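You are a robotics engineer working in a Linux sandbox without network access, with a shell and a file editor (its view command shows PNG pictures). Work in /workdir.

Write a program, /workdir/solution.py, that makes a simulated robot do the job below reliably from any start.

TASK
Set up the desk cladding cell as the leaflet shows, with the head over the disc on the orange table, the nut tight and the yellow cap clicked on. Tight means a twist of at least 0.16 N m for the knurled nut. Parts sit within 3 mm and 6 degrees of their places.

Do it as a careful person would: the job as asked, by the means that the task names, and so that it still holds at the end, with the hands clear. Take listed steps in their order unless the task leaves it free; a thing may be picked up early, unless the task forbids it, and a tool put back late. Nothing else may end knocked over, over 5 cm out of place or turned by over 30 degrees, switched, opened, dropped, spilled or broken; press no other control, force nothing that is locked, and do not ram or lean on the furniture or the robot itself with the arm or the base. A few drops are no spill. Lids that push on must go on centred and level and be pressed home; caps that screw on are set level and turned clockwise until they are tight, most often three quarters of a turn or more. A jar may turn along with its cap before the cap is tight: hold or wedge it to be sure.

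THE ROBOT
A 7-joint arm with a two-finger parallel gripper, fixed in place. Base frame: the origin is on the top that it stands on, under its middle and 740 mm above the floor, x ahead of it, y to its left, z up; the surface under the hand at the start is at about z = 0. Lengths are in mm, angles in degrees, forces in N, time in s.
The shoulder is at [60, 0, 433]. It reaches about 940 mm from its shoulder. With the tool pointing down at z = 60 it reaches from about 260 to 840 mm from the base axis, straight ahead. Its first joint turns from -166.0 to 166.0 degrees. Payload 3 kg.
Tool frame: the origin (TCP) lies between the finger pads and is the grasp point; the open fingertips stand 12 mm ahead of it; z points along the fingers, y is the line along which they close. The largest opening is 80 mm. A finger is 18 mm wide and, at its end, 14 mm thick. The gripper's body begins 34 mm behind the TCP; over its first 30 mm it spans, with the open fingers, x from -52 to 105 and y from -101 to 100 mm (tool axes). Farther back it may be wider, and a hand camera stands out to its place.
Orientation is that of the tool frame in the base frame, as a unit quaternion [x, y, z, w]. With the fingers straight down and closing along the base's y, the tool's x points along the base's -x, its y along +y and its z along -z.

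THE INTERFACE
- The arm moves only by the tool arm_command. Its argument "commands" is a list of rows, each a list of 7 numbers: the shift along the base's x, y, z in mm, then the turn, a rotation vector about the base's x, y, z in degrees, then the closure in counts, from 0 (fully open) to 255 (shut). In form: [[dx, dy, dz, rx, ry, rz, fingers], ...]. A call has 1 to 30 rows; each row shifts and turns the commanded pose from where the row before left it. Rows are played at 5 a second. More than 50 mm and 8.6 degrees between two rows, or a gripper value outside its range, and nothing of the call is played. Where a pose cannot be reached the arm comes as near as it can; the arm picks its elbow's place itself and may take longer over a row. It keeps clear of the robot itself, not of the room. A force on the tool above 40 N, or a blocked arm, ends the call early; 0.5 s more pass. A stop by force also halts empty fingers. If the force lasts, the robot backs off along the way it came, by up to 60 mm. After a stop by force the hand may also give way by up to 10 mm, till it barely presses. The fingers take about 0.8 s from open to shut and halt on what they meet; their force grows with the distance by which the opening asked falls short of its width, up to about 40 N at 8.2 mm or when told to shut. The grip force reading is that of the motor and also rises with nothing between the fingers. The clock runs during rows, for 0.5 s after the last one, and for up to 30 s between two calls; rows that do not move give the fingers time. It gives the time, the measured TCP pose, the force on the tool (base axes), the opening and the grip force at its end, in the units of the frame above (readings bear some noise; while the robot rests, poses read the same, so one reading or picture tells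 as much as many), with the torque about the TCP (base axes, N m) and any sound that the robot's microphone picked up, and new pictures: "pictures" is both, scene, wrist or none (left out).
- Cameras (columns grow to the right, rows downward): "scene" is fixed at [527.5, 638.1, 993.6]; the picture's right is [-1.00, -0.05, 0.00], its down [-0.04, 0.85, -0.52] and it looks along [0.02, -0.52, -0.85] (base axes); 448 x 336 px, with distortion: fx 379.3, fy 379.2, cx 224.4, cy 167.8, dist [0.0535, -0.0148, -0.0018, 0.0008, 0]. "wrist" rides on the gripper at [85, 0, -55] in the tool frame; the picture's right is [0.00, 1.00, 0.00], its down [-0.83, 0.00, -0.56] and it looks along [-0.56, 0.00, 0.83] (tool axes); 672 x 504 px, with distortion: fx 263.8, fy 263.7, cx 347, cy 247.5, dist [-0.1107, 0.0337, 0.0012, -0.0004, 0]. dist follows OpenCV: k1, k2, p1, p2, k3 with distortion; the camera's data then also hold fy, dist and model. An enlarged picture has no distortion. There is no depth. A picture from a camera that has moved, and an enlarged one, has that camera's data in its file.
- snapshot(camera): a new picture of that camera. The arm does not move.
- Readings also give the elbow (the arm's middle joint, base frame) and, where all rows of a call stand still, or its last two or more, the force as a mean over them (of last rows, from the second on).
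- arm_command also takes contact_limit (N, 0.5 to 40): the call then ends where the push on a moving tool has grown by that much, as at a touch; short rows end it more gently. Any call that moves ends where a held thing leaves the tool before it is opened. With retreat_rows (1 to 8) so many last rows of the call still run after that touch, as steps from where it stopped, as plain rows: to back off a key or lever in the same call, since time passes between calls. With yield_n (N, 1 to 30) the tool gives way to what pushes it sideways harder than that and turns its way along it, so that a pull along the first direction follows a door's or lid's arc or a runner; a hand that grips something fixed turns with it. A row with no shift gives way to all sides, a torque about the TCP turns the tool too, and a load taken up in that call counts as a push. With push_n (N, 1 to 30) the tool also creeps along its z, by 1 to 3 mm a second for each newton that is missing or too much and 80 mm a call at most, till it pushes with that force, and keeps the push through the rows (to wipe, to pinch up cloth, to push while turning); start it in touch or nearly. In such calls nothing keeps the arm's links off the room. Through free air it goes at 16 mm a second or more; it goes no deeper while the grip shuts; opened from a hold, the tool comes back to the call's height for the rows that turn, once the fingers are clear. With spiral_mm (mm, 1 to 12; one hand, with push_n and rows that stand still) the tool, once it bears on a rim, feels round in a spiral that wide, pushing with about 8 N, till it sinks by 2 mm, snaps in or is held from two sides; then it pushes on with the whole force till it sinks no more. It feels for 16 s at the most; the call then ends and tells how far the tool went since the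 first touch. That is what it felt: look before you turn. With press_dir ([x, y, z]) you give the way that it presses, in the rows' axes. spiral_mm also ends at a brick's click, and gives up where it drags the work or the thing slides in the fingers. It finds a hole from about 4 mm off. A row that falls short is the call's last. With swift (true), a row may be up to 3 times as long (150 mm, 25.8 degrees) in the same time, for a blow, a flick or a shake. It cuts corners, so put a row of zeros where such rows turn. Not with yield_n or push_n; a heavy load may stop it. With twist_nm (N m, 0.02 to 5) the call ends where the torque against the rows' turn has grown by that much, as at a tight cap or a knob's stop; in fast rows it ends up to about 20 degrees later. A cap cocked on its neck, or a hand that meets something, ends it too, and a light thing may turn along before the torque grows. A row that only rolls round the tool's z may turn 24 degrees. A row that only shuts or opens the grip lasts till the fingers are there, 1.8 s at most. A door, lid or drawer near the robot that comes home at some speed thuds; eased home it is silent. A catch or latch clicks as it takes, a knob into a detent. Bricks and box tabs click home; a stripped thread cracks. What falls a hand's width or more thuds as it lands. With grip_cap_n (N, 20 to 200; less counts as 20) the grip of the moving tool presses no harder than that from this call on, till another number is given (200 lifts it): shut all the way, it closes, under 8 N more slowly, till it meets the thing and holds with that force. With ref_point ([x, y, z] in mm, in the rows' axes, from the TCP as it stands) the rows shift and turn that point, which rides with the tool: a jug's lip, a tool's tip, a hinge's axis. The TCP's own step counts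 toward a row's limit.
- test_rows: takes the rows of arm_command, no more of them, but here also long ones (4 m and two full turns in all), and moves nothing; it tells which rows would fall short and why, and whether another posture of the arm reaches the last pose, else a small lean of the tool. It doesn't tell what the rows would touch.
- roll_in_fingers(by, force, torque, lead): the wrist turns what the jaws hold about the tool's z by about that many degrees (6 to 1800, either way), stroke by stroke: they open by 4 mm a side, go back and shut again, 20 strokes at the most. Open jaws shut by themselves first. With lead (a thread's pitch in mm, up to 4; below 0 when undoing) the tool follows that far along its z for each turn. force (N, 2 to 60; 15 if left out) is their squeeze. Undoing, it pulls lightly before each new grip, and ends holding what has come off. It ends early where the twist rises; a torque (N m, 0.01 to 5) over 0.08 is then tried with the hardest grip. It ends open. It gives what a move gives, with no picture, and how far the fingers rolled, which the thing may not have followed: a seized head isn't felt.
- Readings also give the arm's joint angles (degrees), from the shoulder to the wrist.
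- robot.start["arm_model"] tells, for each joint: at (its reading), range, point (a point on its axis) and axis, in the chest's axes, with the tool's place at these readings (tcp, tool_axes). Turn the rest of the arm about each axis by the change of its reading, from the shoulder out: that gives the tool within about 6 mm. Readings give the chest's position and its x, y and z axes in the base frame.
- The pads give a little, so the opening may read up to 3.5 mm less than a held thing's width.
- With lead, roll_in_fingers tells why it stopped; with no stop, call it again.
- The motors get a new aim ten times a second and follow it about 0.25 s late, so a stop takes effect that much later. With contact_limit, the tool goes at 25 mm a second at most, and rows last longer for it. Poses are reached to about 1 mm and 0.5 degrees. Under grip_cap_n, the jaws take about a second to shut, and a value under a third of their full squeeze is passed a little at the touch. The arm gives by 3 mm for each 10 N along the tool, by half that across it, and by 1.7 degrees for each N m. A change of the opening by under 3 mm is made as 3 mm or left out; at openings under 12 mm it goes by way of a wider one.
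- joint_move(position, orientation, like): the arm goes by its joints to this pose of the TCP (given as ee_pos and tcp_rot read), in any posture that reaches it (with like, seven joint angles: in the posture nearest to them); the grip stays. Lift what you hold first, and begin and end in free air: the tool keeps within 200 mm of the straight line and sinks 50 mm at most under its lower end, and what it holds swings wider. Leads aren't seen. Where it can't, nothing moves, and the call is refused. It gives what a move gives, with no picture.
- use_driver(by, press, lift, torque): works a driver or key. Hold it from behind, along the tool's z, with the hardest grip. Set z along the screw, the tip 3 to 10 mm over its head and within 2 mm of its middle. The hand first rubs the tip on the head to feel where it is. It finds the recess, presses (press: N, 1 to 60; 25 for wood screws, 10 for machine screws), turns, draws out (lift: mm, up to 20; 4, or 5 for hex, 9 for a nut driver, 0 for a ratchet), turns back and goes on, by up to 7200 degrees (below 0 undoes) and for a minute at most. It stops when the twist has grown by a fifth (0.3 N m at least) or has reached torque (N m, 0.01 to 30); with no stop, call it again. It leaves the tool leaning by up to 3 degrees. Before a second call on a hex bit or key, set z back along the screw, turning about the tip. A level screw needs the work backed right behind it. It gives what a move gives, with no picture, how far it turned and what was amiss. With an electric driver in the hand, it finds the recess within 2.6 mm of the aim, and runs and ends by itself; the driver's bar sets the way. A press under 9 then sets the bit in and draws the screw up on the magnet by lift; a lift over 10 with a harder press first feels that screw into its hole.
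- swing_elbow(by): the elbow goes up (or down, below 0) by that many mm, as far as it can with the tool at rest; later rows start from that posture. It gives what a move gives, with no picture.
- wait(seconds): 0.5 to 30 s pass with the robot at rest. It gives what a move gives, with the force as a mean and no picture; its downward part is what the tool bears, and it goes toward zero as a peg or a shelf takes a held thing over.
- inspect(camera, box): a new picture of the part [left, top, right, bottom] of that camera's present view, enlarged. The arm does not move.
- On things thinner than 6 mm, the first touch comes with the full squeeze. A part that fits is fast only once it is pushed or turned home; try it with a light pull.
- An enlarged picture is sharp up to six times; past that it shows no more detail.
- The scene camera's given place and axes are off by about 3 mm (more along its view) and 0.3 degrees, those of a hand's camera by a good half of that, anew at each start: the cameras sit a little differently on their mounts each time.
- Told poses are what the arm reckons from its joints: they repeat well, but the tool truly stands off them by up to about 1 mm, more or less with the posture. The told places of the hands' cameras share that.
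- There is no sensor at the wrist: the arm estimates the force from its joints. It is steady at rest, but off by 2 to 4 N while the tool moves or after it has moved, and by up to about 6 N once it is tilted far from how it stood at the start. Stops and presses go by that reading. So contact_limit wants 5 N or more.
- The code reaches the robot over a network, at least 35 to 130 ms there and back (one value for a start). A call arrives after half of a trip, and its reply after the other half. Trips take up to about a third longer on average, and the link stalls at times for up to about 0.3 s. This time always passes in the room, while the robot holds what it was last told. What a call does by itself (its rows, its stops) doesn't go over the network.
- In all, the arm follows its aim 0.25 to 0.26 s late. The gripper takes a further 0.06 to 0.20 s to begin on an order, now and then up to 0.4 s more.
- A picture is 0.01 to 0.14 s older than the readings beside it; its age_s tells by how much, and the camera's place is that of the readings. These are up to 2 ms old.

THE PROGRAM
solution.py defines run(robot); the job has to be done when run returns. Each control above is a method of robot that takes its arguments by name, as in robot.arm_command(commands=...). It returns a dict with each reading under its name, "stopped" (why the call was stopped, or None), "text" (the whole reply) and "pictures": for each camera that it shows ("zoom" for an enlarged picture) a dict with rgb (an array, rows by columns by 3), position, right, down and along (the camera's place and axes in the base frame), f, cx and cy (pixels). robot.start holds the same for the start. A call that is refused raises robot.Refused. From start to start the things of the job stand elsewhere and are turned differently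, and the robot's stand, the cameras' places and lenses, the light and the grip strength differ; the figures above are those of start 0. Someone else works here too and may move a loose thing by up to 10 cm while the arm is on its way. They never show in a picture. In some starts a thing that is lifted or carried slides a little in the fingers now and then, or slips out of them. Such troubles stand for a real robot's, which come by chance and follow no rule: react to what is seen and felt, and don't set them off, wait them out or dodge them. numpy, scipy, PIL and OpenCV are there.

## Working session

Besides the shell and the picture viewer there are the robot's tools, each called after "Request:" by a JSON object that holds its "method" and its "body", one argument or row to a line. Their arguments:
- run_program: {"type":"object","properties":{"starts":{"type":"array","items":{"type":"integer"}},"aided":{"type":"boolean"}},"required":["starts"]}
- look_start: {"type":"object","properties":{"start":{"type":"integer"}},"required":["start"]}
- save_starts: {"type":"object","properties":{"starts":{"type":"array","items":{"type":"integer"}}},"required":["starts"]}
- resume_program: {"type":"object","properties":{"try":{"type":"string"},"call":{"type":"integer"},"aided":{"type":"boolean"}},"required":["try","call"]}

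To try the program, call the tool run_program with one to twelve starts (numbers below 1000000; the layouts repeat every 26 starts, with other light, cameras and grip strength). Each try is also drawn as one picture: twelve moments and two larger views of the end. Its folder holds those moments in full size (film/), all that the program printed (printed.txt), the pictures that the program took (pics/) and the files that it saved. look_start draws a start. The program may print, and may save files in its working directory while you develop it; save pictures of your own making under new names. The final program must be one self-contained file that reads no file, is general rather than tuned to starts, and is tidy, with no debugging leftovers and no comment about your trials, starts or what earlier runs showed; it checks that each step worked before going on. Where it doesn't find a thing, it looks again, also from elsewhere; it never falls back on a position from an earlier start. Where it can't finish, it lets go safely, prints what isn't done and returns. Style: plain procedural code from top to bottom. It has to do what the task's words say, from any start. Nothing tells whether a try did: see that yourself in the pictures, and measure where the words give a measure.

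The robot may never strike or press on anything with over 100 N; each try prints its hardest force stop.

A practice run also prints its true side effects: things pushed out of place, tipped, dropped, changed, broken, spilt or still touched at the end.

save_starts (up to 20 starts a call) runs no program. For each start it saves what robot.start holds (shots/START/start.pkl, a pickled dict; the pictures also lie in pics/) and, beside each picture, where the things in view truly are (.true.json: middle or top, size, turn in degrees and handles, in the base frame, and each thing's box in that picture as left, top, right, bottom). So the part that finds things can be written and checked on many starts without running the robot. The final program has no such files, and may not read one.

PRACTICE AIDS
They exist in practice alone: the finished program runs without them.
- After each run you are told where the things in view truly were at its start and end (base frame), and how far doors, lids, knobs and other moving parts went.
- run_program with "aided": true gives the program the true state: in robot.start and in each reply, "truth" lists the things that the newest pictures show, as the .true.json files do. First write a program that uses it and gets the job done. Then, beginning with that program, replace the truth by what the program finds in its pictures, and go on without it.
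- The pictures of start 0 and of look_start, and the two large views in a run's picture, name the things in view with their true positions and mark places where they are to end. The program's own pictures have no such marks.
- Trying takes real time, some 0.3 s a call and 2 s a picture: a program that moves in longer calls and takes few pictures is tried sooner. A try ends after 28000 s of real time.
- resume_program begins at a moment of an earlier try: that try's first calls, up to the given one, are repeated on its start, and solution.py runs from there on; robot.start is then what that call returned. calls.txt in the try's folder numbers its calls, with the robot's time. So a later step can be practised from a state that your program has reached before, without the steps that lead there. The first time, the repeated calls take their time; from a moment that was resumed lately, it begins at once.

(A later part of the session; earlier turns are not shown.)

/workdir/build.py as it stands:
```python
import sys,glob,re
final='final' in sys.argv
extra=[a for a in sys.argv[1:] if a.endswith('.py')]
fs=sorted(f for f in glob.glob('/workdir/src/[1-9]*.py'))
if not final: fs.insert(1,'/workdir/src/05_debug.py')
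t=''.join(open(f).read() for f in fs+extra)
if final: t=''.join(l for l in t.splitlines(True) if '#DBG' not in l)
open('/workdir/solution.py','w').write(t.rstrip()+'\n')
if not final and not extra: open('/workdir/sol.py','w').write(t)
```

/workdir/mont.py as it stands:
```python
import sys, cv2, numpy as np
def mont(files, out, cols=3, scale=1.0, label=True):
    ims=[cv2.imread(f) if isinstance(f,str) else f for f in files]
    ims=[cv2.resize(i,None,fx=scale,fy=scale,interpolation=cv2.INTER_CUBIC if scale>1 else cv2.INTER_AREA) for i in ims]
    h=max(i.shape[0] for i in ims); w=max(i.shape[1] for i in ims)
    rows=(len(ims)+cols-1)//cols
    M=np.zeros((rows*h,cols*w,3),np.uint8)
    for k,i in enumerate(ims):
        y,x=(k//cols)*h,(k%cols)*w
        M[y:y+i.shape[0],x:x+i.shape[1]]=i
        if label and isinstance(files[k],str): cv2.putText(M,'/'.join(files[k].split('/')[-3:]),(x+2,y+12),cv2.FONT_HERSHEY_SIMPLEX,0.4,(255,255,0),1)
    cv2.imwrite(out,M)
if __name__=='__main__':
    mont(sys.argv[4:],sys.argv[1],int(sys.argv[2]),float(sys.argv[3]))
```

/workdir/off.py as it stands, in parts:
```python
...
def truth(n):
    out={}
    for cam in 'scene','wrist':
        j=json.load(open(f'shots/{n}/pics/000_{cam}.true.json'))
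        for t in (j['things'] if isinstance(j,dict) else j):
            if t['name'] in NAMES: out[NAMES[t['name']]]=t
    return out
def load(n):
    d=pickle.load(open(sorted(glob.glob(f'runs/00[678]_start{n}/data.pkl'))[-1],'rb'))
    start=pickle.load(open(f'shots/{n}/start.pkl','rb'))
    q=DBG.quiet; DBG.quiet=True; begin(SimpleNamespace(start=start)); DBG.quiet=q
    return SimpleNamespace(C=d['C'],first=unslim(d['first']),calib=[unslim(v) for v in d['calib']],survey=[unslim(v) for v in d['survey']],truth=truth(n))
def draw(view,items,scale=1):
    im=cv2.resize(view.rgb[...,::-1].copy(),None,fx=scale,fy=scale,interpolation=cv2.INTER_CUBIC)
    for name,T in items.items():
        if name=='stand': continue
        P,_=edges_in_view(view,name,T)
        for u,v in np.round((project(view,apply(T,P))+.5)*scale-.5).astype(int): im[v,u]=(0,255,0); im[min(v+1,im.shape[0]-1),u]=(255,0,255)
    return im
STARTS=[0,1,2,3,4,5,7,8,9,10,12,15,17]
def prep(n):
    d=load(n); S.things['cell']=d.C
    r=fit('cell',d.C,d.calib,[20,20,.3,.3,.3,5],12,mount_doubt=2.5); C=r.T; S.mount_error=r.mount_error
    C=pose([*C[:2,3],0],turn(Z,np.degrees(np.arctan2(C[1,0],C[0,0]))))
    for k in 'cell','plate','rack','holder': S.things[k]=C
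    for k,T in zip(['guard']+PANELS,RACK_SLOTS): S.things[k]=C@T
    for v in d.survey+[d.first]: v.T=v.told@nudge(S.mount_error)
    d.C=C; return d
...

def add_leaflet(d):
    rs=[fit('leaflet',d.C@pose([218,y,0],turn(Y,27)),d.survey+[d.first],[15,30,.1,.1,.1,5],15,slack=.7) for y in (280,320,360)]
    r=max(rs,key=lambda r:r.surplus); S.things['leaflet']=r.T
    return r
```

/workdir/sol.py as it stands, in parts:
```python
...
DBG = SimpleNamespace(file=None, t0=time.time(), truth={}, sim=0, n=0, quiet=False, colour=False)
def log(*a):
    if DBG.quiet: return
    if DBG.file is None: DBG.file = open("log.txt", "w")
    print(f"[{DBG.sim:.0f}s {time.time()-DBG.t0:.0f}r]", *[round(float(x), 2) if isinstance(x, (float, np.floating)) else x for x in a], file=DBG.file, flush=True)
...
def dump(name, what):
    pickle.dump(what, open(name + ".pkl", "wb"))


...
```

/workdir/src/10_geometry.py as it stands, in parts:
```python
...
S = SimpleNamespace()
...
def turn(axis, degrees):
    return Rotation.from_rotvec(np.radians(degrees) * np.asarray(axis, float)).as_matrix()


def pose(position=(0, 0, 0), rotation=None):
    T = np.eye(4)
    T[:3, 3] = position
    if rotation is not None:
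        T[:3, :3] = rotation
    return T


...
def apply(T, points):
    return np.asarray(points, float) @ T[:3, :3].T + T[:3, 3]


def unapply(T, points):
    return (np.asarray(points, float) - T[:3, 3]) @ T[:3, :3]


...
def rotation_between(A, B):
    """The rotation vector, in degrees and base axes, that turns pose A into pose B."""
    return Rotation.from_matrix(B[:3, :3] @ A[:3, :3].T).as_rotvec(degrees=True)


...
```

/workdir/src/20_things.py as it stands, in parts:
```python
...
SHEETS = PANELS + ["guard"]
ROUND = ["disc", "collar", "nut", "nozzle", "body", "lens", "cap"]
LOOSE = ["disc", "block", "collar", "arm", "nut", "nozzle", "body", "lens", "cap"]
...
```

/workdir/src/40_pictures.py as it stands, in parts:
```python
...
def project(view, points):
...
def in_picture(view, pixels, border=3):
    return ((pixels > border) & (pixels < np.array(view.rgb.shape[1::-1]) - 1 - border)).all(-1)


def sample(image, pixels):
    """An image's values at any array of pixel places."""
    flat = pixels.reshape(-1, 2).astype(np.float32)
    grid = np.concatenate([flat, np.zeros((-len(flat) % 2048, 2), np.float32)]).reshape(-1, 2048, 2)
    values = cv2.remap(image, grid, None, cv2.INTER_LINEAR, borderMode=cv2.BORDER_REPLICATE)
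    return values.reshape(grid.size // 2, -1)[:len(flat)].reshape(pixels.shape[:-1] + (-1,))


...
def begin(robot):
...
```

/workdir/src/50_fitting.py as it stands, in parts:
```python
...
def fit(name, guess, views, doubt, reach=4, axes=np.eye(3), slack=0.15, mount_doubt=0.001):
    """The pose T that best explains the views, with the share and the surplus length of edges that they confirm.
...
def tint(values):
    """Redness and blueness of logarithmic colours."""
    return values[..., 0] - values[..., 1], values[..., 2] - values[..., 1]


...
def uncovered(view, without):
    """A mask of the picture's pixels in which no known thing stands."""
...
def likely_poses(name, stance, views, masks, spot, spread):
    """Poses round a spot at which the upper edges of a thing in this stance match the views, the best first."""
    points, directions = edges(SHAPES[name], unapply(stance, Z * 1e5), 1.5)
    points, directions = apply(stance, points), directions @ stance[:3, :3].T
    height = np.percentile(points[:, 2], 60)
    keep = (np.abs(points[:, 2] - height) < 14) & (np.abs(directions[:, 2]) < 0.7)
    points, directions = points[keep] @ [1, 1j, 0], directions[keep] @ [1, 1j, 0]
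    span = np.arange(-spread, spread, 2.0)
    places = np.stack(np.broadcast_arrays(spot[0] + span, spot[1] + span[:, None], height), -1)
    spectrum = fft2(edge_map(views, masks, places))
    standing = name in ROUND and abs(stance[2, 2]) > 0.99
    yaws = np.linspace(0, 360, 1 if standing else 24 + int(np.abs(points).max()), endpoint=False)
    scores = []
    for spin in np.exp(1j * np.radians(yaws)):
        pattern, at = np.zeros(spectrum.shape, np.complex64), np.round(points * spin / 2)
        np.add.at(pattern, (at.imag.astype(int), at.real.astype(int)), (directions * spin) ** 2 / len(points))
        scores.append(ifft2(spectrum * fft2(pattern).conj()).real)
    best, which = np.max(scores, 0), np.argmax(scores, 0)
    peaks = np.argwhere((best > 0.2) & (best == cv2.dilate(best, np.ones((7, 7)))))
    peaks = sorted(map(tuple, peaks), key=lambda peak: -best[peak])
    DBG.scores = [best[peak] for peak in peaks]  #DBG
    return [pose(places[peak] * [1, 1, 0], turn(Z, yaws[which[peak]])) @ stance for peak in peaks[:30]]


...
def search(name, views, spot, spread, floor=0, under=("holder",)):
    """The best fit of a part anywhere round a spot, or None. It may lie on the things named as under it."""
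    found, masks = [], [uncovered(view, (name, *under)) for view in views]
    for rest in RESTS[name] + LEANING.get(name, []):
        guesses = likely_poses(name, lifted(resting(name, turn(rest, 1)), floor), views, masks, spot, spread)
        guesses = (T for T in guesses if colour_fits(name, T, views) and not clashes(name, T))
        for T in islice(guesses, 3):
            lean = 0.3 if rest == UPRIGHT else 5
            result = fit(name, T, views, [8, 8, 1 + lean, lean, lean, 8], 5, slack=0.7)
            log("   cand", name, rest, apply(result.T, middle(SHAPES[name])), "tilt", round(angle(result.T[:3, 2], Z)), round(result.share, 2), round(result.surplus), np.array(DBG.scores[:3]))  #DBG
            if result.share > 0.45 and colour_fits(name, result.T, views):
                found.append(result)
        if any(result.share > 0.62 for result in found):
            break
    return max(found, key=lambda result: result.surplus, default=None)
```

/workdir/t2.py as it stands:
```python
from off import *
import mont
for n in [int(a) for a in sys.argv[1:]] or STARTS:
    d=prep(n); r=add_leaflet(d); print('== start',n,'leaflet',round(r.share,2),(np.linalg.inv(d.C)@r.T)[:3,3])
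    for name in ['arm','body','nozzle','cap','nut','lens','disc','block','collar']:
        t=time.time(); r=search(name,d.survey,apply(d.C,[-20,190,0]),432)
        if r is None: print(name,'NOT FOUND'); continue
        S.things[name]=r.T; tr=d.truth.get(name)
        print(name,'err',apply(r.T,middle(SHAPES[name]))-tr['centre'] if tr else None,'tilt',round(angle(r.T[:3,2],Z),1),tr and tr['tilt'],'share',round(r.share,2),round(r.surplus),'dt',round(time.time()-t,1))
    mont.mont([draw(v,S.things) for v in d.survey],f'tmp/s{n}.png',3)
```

View /workdir/tmp/m.png

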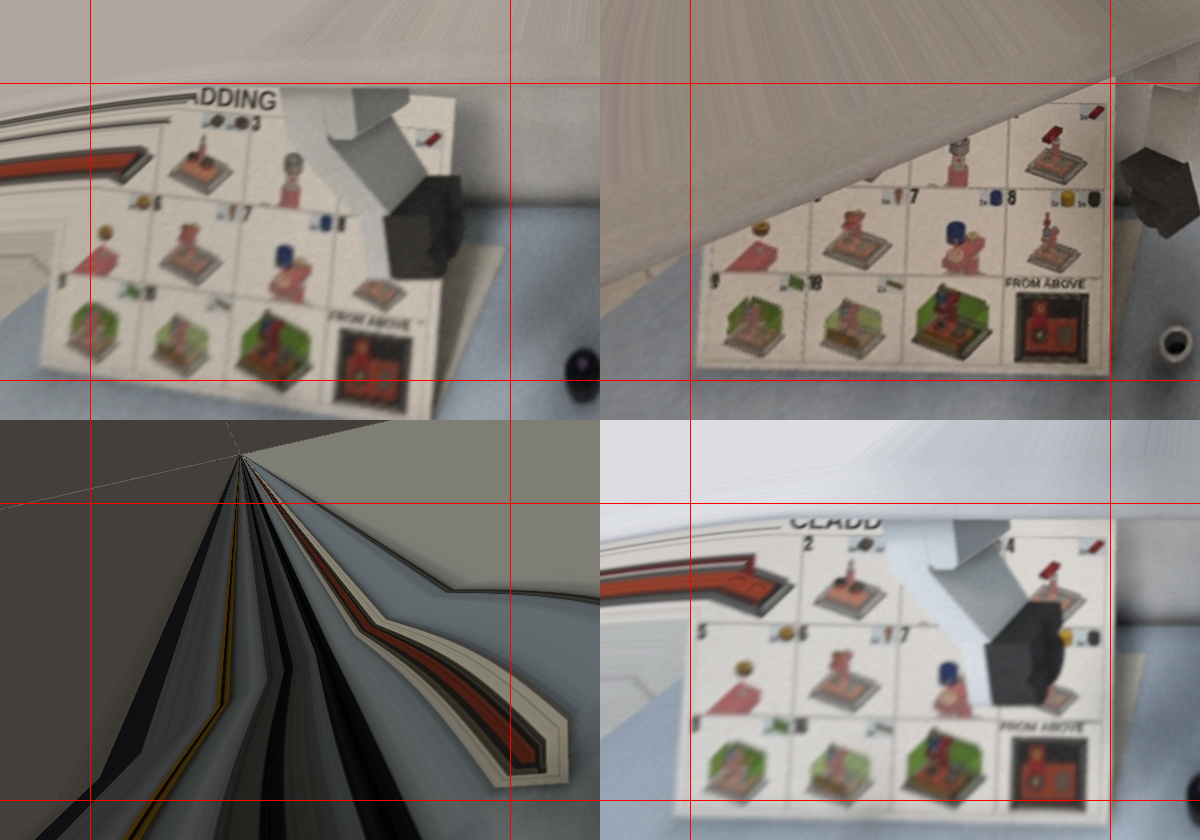

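```bash
cd /workdir && python3 mont.py tmp/m.png 5 0.9 $(for i in $(seq 0 19); do echo shots/$i/pics/000_scene.png; done)
```

```text
(no output)
```

View /workdir/tmp/m.png

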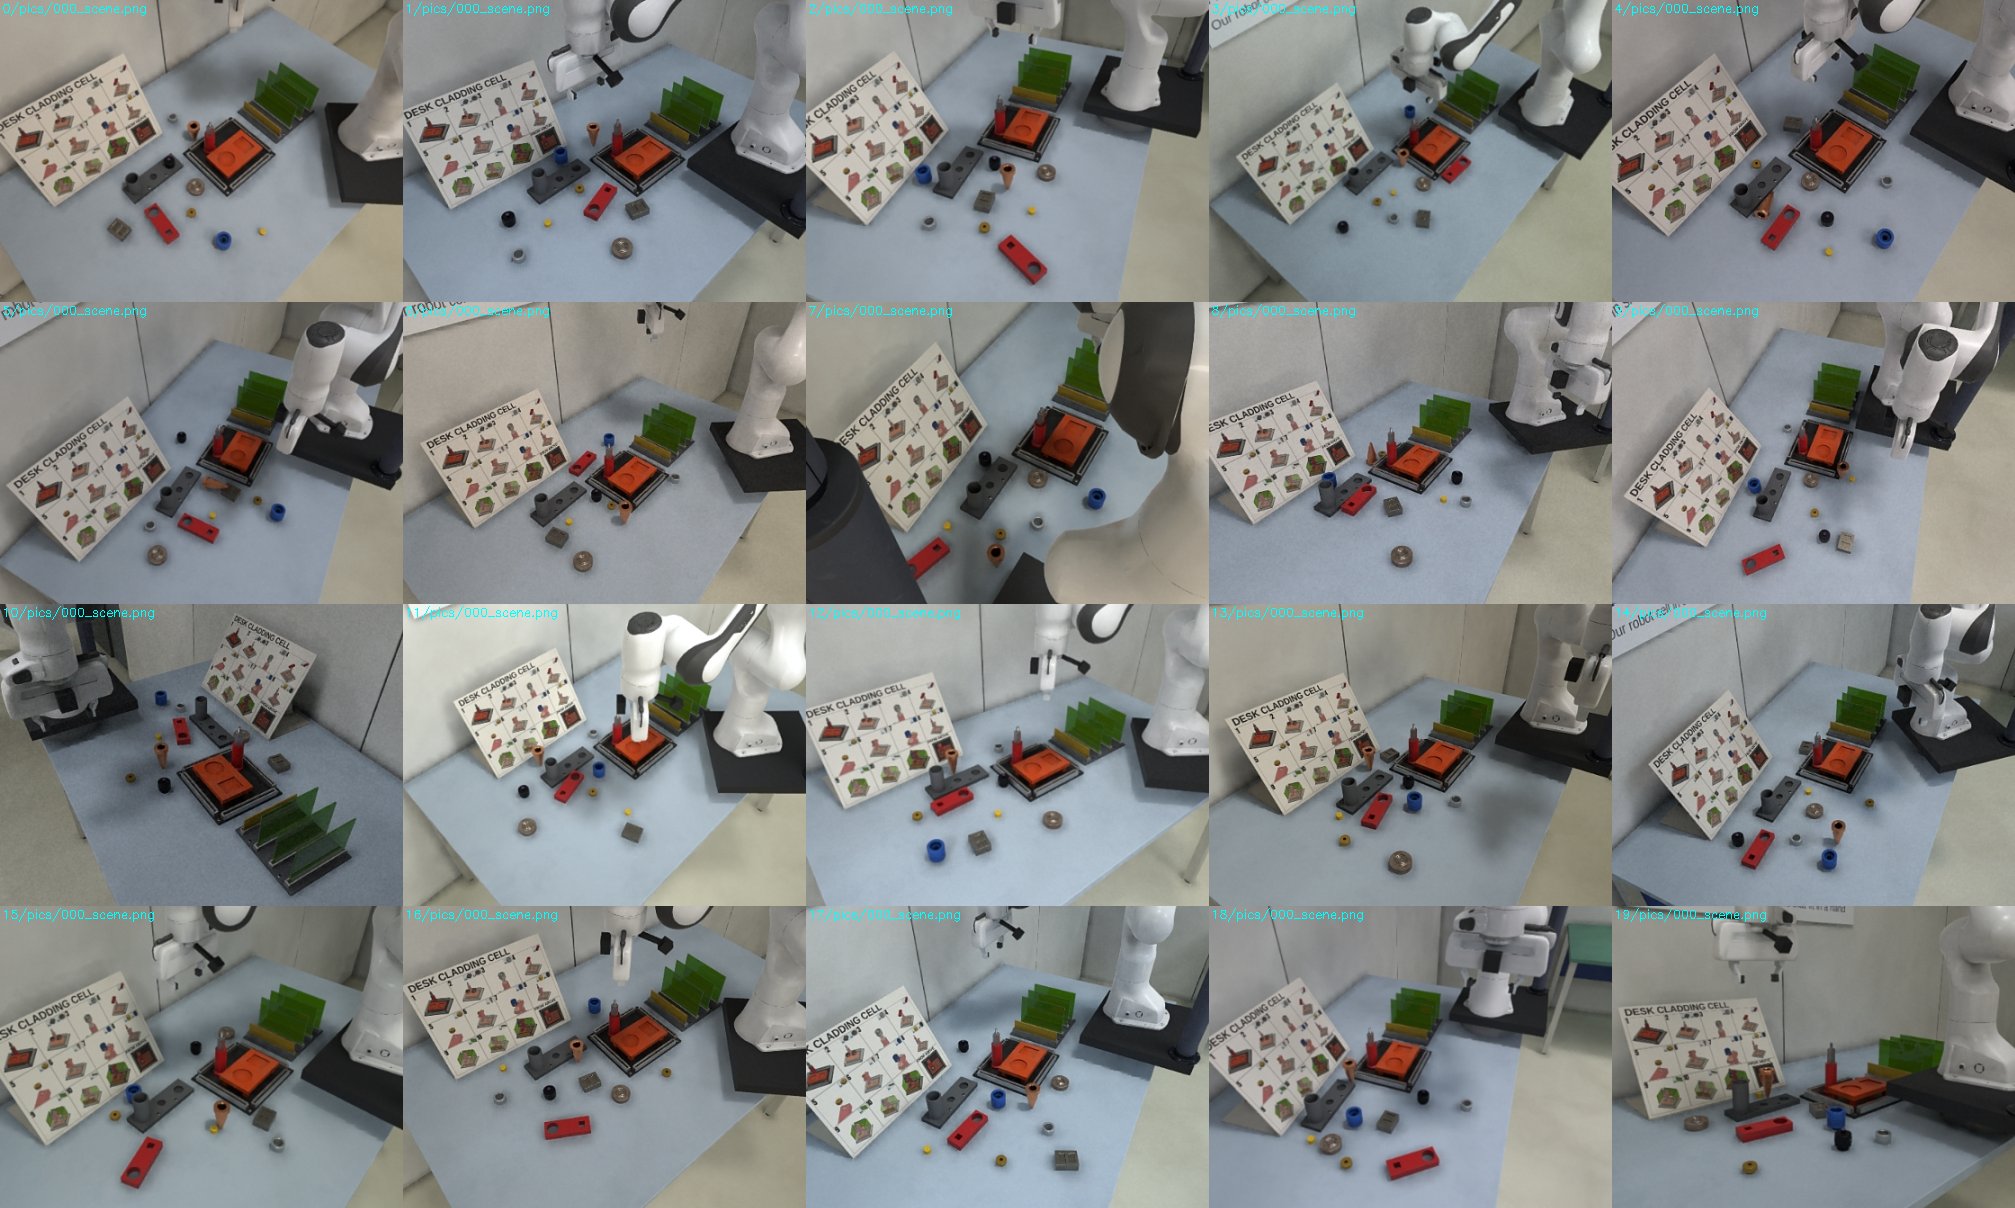

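```bash
cd /workdir && python3 - <<'EOF'
p='src/50_fitting.py'; t=open(p).read()
t=t.replace("[8, 8, 1 + lean, lean, lean, 8]","[8, 8, lean, lean, lean, 8]").replace("lean = 0.3 if","lean = 0.2 if")
t+='''

def find_leaflet(views):
    """Tries poses behind the holder for the one whose outline parts warm paper from what is round it."""
    shifts = np.stack(np.meshgrid(np.arange(130, 330, 6), np.arange(200, 480, 8), 0), -1).reshape(-1, 1, 3)
    foot, side = np.linspace(-200, 200, 20), np.linspace(10, 200, 8)
    best, guess = -np.inf, None
    for yaw in np.arange(-21, 22, 1.5):
        lean, score = pose(rotation=turn(Z, yaw) @ turn(Y, 27)), 0
        rims = np.array([[(0, y, inset) for y in foot] + [(0, s * (210 - inset), z) for z in side for s in (-1, 1)]
                         for inset in (4, -5)])
        points = apply(S.things["cell"], apply(lean, rims)[:, None] + shifts)
        for view in views:
            pixels = project(view, points)
            inner, outer = np.log(sample(view.soft, pixels)) @ [1, 0, -0.6]
            score = score + (np.clip(inner - outer, -0.1, 0.1) * in_picture(view, pixels).all(0)).sum(1)
        if score.max() > best:
            best, guess = score.max(), S.things["cell"] @ pose(shifts[score.argmax(), 0]) @ lean
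    return fit("leaflet", guess, views, [5, 5, 0.1, 0.1, 0.1, 1], slack=0.7).T


def orange_spot(view):
    """Where the largest orange patch of a view lies if it is the cell's table, or None."""
    redness, blueness = tint(np.log(view.soft))
    count, _, stats, centres = cv2.connectedComponentsWithStats(((redness > 0.4) & (blueness < -0.1)).astype(np.uint8))
    if count < 2:
        return None
    largest = 1 + stats[1:, cv2.CC_STAT_AREA].argmax()
    ray = view.T[:3, :3] @ [*((centres[largest] - view.centre) / view.f), 1]
    depth = (44 - view.T[2, 3]) / min(ray[2], -0.1)
    return view.T[:3, 3] + ray * depth if stats[largest, cv2.CC_STAT_AREA] * (depth / view.f) ** 2 > 2500 else None


def find_cell(view):
    spot = orange_spot(view)
    guesses = [] if spot is None else likely_poses("cell", pose(), [view], [uncovered(view, FIXED)], spot, 200)
    results = [fit("cell", T, [view], [9, 9, 0.3, 0.3, 0.3, 5], 6, slack=2) for T in guesses[:3]]
    log("cell", spot, [(round(r.share, 2), round(r.surplus)) for r in results], DBG.scores[:4])  #DBG
    return max((r for r in results if r.share > 0.5), key=lambda r: r.surplus, default=None)
'''
t=t.replace("height = np.percentile(points[:, 2], 60)","height = np.percentile(points[:, 2], 55)")
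open(p,'w').write(t)
p='src/20_things.py'; t=open(p).read()
t=t.replace('ROUND = [','FIXED = ["cell", "plate", "rack", "holder"]\nROUND = [')
open(p,'w').write(t)
EOF
python3 build.py
cat > t3.py <<'EOF'
from off import *
import mont
for n in range(20):
    start=pickle.load(open(f'shots/{n}/start.pkl','rb')); DBG.quiet=True; begin(SimpleNamespace(start=start)); DBG.quiet=False
    g=truth(n)['guard']; C=pose([*g['centre'][:2],0],turn(Z,g['yaw']))@pose([-15,172,0])
    print(n,[None if (s:=orange_spot(v)) is None else unapply(C,s).round() for v in S.cameras.values()])
ims=[]
for n in STARTS:
    d=load(n); r=find_cell(d.first); print(n,(np.linalg.inv(d.C)@r.T)[:3,3],rotation_between(d.C,r.T))
    d=prep(n); t=time.time(); L=find_leaflet(d.survey); l=np.linalg.inv(d.C)@L; print('   leaflet',l[:3,3],np.degrees(np.arctan2(-l[0,1],l[1,1])).round(1),round(time.time()-t,1))
    ims+=[draw(v,{'leaflet':L}) for v in d.survey[1:3]]
mont.mont(ims,'tmp/m.png',6,.5)
EOF
python3 t3.py | cut -c1-170
```

```text
0 [array([-33.,  11.,  44.]), array([ -7., -12.,  44.])]
1 [array([-26.,   7.,  44.]), array([-17.,  12.,  44.])]
2 [array([-29.,  18.,  44.]), array([-24.,  36.,  44.])]
3 [array([-25.,  10.,  44.]), array([-18.,  -9.,  44.])]
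4 [array([-22.,  -3.,  44.]), array([-19.,   4.,  44.])]
5 [array([-35.,  18.,  44.]), array([-32.,   3.,  44.])]
6 [array([-27.,  10.,  44.]), array([ -9., -20.,  44.])]
7 [array([-21.,  13.,  44.]), array([-23.,   5.,  44.])]
8 [array([-25.,  23.,  44.]), array([-55., -15.,  44.])]
9 [array([-15.,  13.,  44.]), array([-33.,   4.,  44.])]
10 [array([-24., -12.,  44.]), array([-54.,   8.,  44.])]
11 [array([-44.,  25.,  44.]), array([-32.,   9.,  44.])]
12 [array([-34.,  27.,  44.]), array([-24.,  -9.,  44.])]
13 [array([-27.,  14.,  44.]), array([-35.,   3.,  44.])]
14 [array([-27.,  30.,  44.]), array([-36.,   0.,  44.])]
15 [array([-21.,  11.,  44.]), array([15.,  3., 44.])]
16 [array([-27.,   8.,  44.]), array([-23.,  -1.,  44.])]
17 [array([-18.,   6.,  44.]), None]
18 [array([-20.,  12.,  44.]), array([-39.,  30.,  44.])]
19 [array([-49.,  37.,  44.]), array([-20.,  22.,  44.])]
[0s 2r] cell [452.59  36.78  44.  ] [(np.float64(0.7), 137), (np.float64(0.39), -35), (np.float64(0.35), -56)] [np.float32(0.6828721), np.float32(0.44453853), np.float32(
0 [ 3.53 -3.11 -0.04] [-0.29 -0.22  0.18]
   leaflet [226.56 320.85   0.03] -1.0 1.5
[0s 5r] cell [289.47 250.56  44.  ] [(np.float64(0.66), 116), (np.float64(0.39), -30), (np.float64(0.32), -72)] [np.float32(0.70452076), np.float32(0.46617067), np.float3
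1 [-0.91 -0.29 -0.02] [-0.13 -0.04  0.09]
   leaflet [221.68 331.3    0.02] -1.9 1.7
[0s 7r] cell [ 247.08 -286.45   44.  ] [(np.float64(0.67), 118), (np.float64(0.35), -54), (np.float64(0.26), -103)] [np.float32(0.6974144), np.float32(0.43624797), np.flo
2 [-4.07 -1.77  0.04] [-0.28  0.01  0.02]
   leaflet [231.76 296.92   0.03] 0.0 1.6
[0s 10r] cell [ 393.73 -240.77   44.  ] [(np.float64(0.65), 107), (np.float64(0.39), -32), (np.float64(0.3), -80)] [np.float32(0.63533163), np.float32(0.4190064), np.floa
3 [ 0.32 -5.17  0.05] [-0.22 -0.02 -0.02]
   leaflet [165.84 361.22   0.03] -0.0 1.5
[0s 12r] cell [289.87 353.84  44.  ] [(np.float64(0.65), 108), (np.float64(0.36), -50), (np.float64(0.29), -85)] [np.float32(0.6607675), np.float32(0.4286286), np.float32
4 [-1.27  2.5   0.03] [ 0.09 -0.32 -0.27]
   leaflet [207.47 302.69   0.03] 1.7 1.6
[0s 15r] cell [291.63 248.41  44.  ] [(np.float64(0.65), 110), (np.float64(0.38), -39), (np.float64(0.29), -88)] [np.float32(0.66498184), np.float32(0.4452796), np.float3
5 [ 0.29 -2.98  0.03] [-0.02 -0.4  -0.06]
   leaflet [204.97 382.16   0.02] -7.2 1.5
[0s 17r] cell [548.93 290.24  44.  ] [(np.float64(0.71), 139), (np.float64(0.38), -37), (np.float64(0.28), -92)] [np.float32(0.63891757), np.float32(0.418465), np.float32
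7 [-0.37 -2.43 -0.09] [ 0.29  0.15 -0.15]
   leaflet [220.85 262.26   0.03] 3.1 1.6
[0s 20r] cell [524.41 108.81  44.  ] [(np.float64(0.67), 122), (np.float64(0.37), -43), (np.float64(0.27), -98)] [np.float32(0.6855886), np.float32(0.4291935), np.float32
8 [ 4.07 -1.37 -0.02] [-0.19  0.08 -0.08]
   leaflet [221.27 268.12   0.05] -2.7 1.5
[0s 23r] cell [240.83 301.28  44.  ] [(np.float64(0.69), 129), (np.float64(0.38), -36), (np.float64(0.29), -87)] [np.float32(0.6992055), np.float32(0.4657429), np.float32
9 [-0.15 -1.3   0.04] [-0.01 -0.37  0.11]
   leaflet [226.72 273.59   0.02] -2.0 1.5
[0s 25r] cell [550.51 290.88  44.  ] [(np.float64(0.66), 115), (np.float64(0.36), -50), (np.float64(0.24), -116)] [np.float32(0.6698546), np.float32(0.44006827), np.float
10 [-0.31 -1.54  0.01] [0.33 0.   0.01]
   leaflet [225.99 306.09   0.02] 0.9 1.6
[0s 28r] cell [451.21 114.34  44.  ] [(np.float64(0.68), 123), (np.float64(0.37), -42), (np.float64(0.25), -110)] [np.float32(0.71999604), np.float32(0.45484588), np.floa
12 [-1.97 -0.76  0.03] [-0.3  -0.03  0.25]
   leaflet [207.89 361.63   0.02] 3.8 1.5
[0s 30r] cell [289.45 248.67  44.  ] [(np.float64(0.64), 103), (np.float64(0.39), -31), (np.float64(0.3), -80)] [np.float32(0.70212126), np.float32(0.46385014), np.float3
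15 [-1.57 -1.81 -0.05] [-0.28 -0.22  0.08]
   leaflet [227.8  316.97   0.03] 1.0 2.4
[0s 35r] cell [289.89 351.62  44.  ] [(np.float64(0.64), 102), (np.float64(0.35), -54), (np.float64(0.26), -101)] [np.float32(0.6537162), np.float32(0.42021614), np.float
17 [-1.82 -0.02 -0.03] [ 0.19 -0.41 -0.05]
   leaflet [202.56 315.02   0.03] -0.9 2.4
```

View /workdir/tmp/m.png

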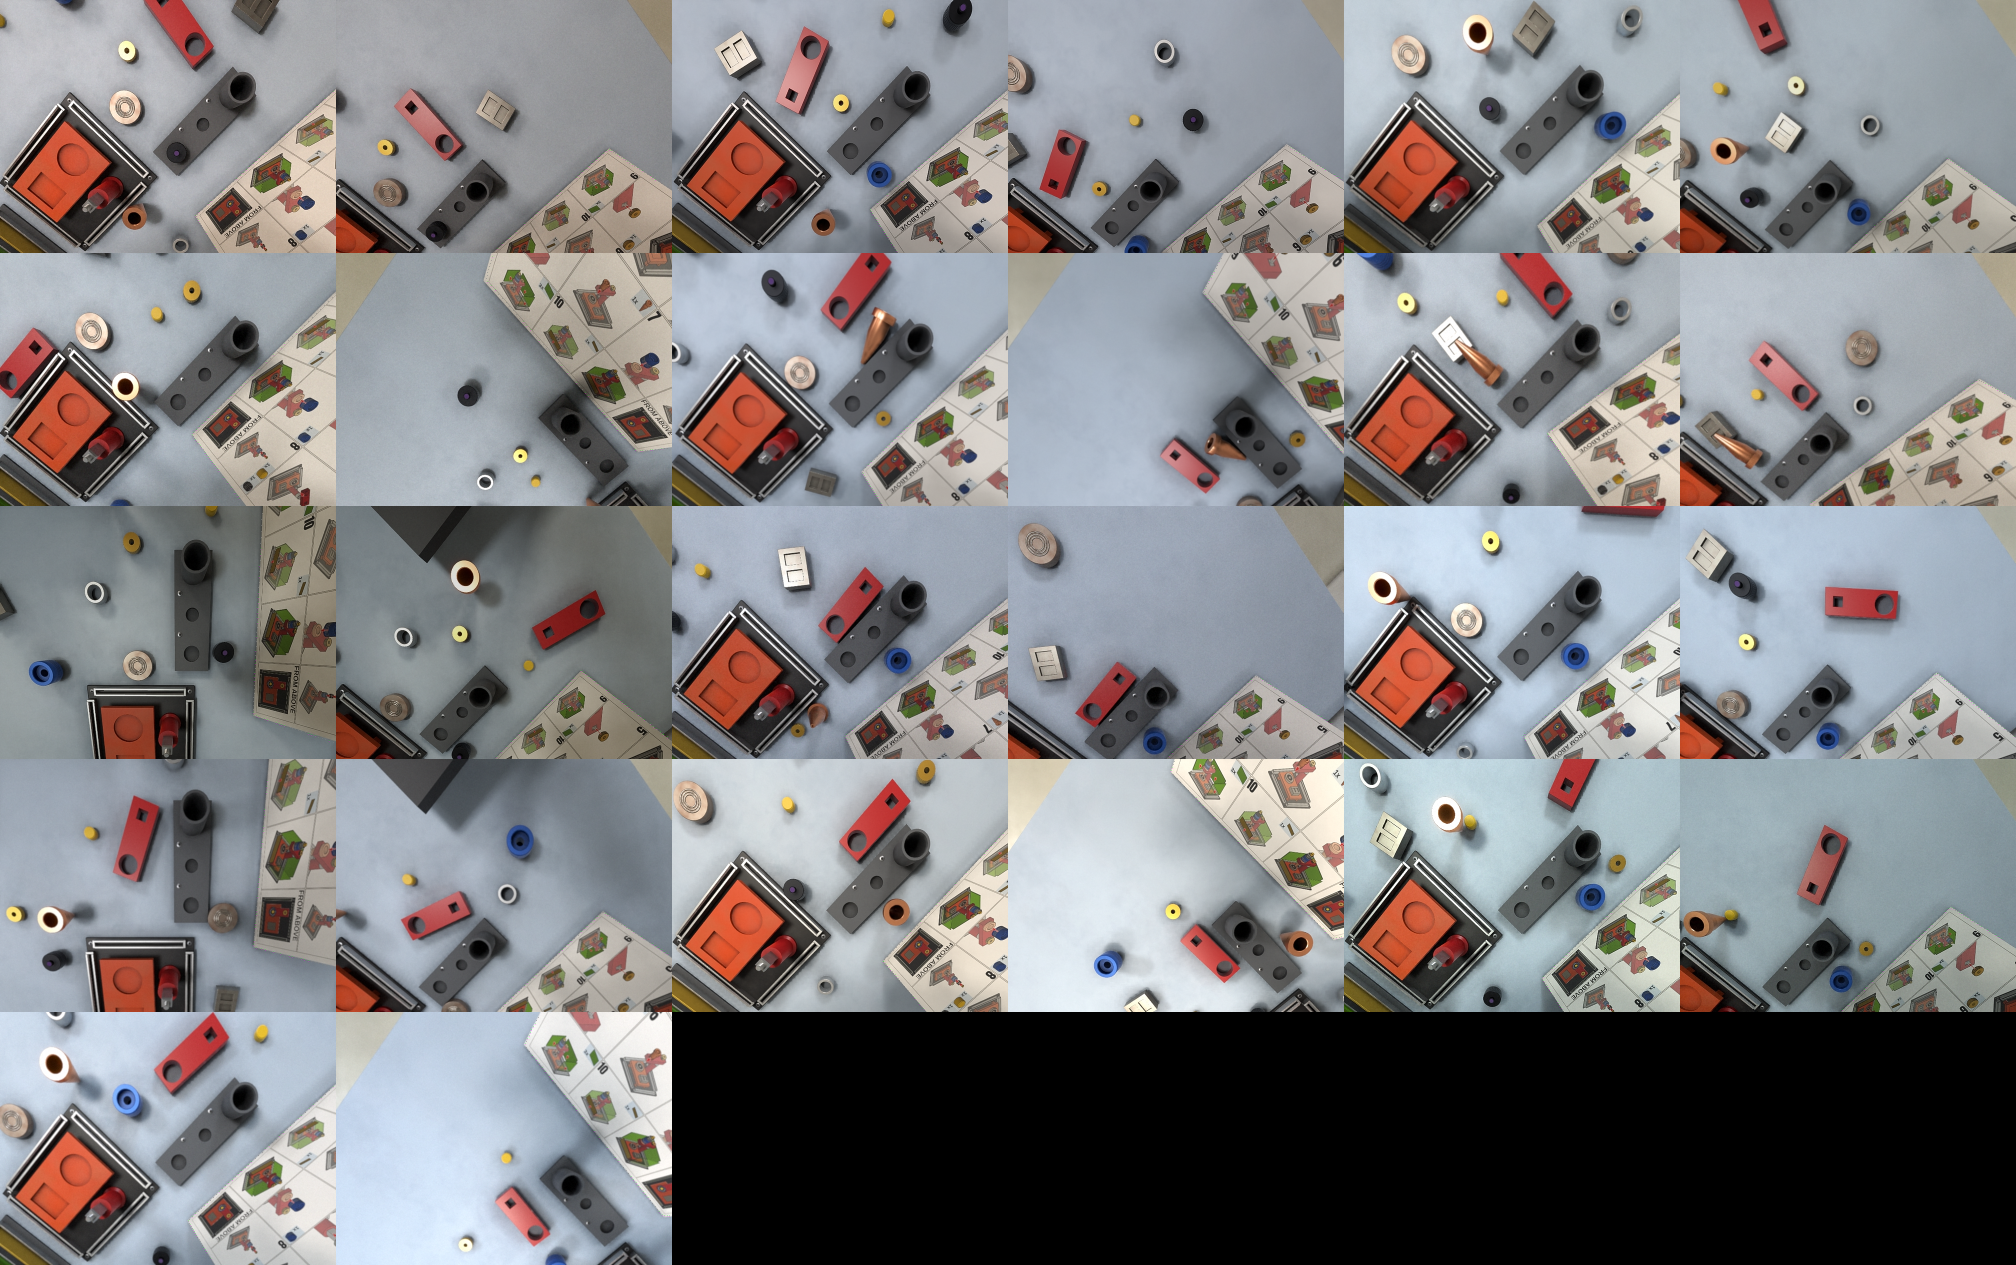

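```bash
cd /workdir && python3 - <<'EOF'
p='off.py'; t=open(p).read()
t=t[:t.index('def add_leaflet')]
open(p,'w').write(t)
p='t2.py'; t=open(p).read()
t=t.replace("r=add_leaflet(d); print('== start',n,'leaflet',round(r.share,2),(np.linalg.inv(d.C)@r.T)[:3,3])","S.things['leaflet']=find_leaflet(d.survey); print('== start',n); DBG.quiet=len(sys.argv)>2")
t+="    pickle.dump(S.things,open(f'tmp/things{n}.pkl','wb'))\n"
open(p,'w').write(t)
EOF
export OMP_NUM_THREADS=1 OPENBLAS_NUM_THREADS=1; (python3 t2.py 0 1 2 3 4 5 > tmp/a.txt &  python3 t2.py 7 8 9 10 12 15 17 > tmp/b.txt; wait); cat tmp/a.txt tmp/b.txt | awk '/==/{printf "\n%s: ",$3;next}{gsub(/[][]/,"");printf "%s(%.0f,%.0f,%.0f t%.0f s%s) ",$1,$3,$4,$5,$7,$10}'
```

```text
0: arm(2,-2,-0 t0 s0.79) body(1,-2,-0 t0 s0.65) nozzle(2,-3,-0 t0 s0.64) cap(2,-2,-0 t0 s0.57) nut(2,-3,-1 t0 s0.69) lens(1,-4,-4 t0 s0.53) disc(2,-3,-0 t0 s0.65) block(2,-2,0 t0 s0.64) collar(1,-4,-0 t0 s0.62) 
1: arm(1,1,-0 t0 s0.82) body(1,1,-0 t0 s0.76) nozzle(1,1,-0 t0 s0.62) cap(0,2,-0 t0 s0.59) nut(1,1,-0 t0 s0.69) lens(1,1,0 t0 s0.71) disc(1,1,-0 t0 s0.66) block(1,1,-0 t0 s0.66) collar(1,1,-0 t0 s0.59) 
2: arm(0,1,-0 t0 s0.74) body(-0,1,-0 t0 s0.68) nozzle(-0,0,-0 t0 s0.56) cap(-0,1,-0 t0 s0.55) nut(0,1,-1 t0 s0.61) lens(-0,0,-0 t0 s0.65) disc(0,2,-0 t0 s0.63) block(-0,1,-0 t0 s0.63) collar(0,2,-0 t0 s0.62) 
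3: arm(-2,-2,-0 t0 s0.79) body(-0,-2,-0 t0 s0.69) nozzle(-1,-2,-0 t0 s0.63) cap(-1,-1,-0 t0 s0.63) nut(-0,-2,-1 t0 s0.65) lens(-1,-2,-0 t0 s0.68) disc(-1,-1,-0 t0 s0.63) block(-1,-1,-0 t0 s0.62) collar(-1,-1,-0 t0 s0.65) 
4: arm(1,1,-0 t0 s0.75) body(0,2,-0 t0 s0.61) nozzle(1,1,-2 t77 s0.56) cap(1,1,-0 t0 s0.52) nut(1,0,-1 t0 s0.66) lens(1,2,-0 t0 s0.6) disc(0,1,-0 t0 s0.6) block(0,1,-0 t0 s0.66) collar(-0,2,-0 t0 s0.57) 
5: arm(0,-0,-0 t0 s0.67) body(-0,-0,-0 t0 s0.6) nozzle(0,-0,-2 t102 s0.54) cap(-1,-0,-0 t0 s0.52) nut(0,-0,-1 t0 s0.64) lens(-0,-1,-0 t0 s0.62) disc(-1,0,-0 t0 s0.6) block(-0,-1,-0 t0 s0.58) collar(-0,-1,-0 t0 s0.63) 
7: arm(0,1,-0 t0 s0.81) body(-0,1,-0 t0 s0.68) nozzle(-1,1,-0 t0 s0.63) cap(0,1,-0 t0 s0.67) nut(-1,1,-0 t0 s0.68) lens(-0,1,-0 t0 s0.68) disc(-0,1,-0 t0 s0.7) block(-1,0,-0 t0 s0.59) collar(-1,1,-0 t0 s0.61) 
8: arm(2,-2,-0 t0 s0.81) body(1,-2,-0 t0 s0.7) nozzle(1,-1,-2 t180 s0.58) cap(2,-0,-0 t0 s0.59) nut(1,-1,-0 t0 s0.69) lens(2,-1,-0 t0 s0.66) disc(2,-0,-0 t0 s0.67) block(1,-0,-0 t0 s0.6) collar(1,0,-0 t0 s0.59) 
9: arm(0,-1,-0 t0 s0.72) body(0,-1,-0 t0 s0.73) nozzle(0,-1,-0 t0 s0.6) cap(-0,-0,-0 t0 s0.56) nut(1,-1,-1 t0 s0.63) lens(1,-1,-0 t0 s0.68) disc(0,-1,-0 t0 s0.65) block(0,-2,-0 t0 s0.65) collar(-74,374,-1 t89 s0.71) 
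10: arm(0,1,-0 t0 s0.77) body(1,2,-0 t0 s0.62) nozzle(0,1,-0 t0 s0.6) cap(-0,2,-0 t0 s0.55) nut(0,1,-1 t0 s0.64) lens(0,1,-0 t0 s0.58) disc(1,0,-0 t0 s0.67) block(0,1,-0 t0 s0.62) collar(0,1,-0 t0 s0.59) 
12: arm(-0,-1,-0 t0 s0.71) body(0,-1,-0 t0 s0.7) nozzle(0,0,-0 t0 s0.63) cap(-0,-0,-0 t0 s0.62) nut(1,-0,-1 t0 s0.7) lens(0,-1,-0 t0 s0.59) disc(-0,-1,-0 t0 s0.6) block(-1,-1,-0 t0 s0.68) collar(60,123,2 t83 s0.59) 
15: arm(-1,-0,-0 t0 s0.87) body(-1,-0,-0 t0 s0.71) nozzle(-1,-1,-0 t0 s0.6) cap(-1,-1,-0 t0 s0.65) nut(-0,-1,-0 t0 s0.66) lens(-1,-1,-0 t0 s0.75) disc(-1,-1,-0 t0 s0.74) block(-1,-1,-0 t0 s0.64) collar(295,176,4 t89 s0.71) 
17: arm(0,0,-0 t0 s0.7) body(0,0,-0 t0 s0.62) nozzle(0,0,-0 t0 s0.52) cap(0,0,-0 t0 s0.57) nut(0,1,-1 t0 s0.56) lens(1,1,-0 t0 s0.63) disc(0,1,-0 t0 s0.65) block(-0,1,-2 t178 s0.69) collar(-1,0,-0 t0 s0.6) 
```

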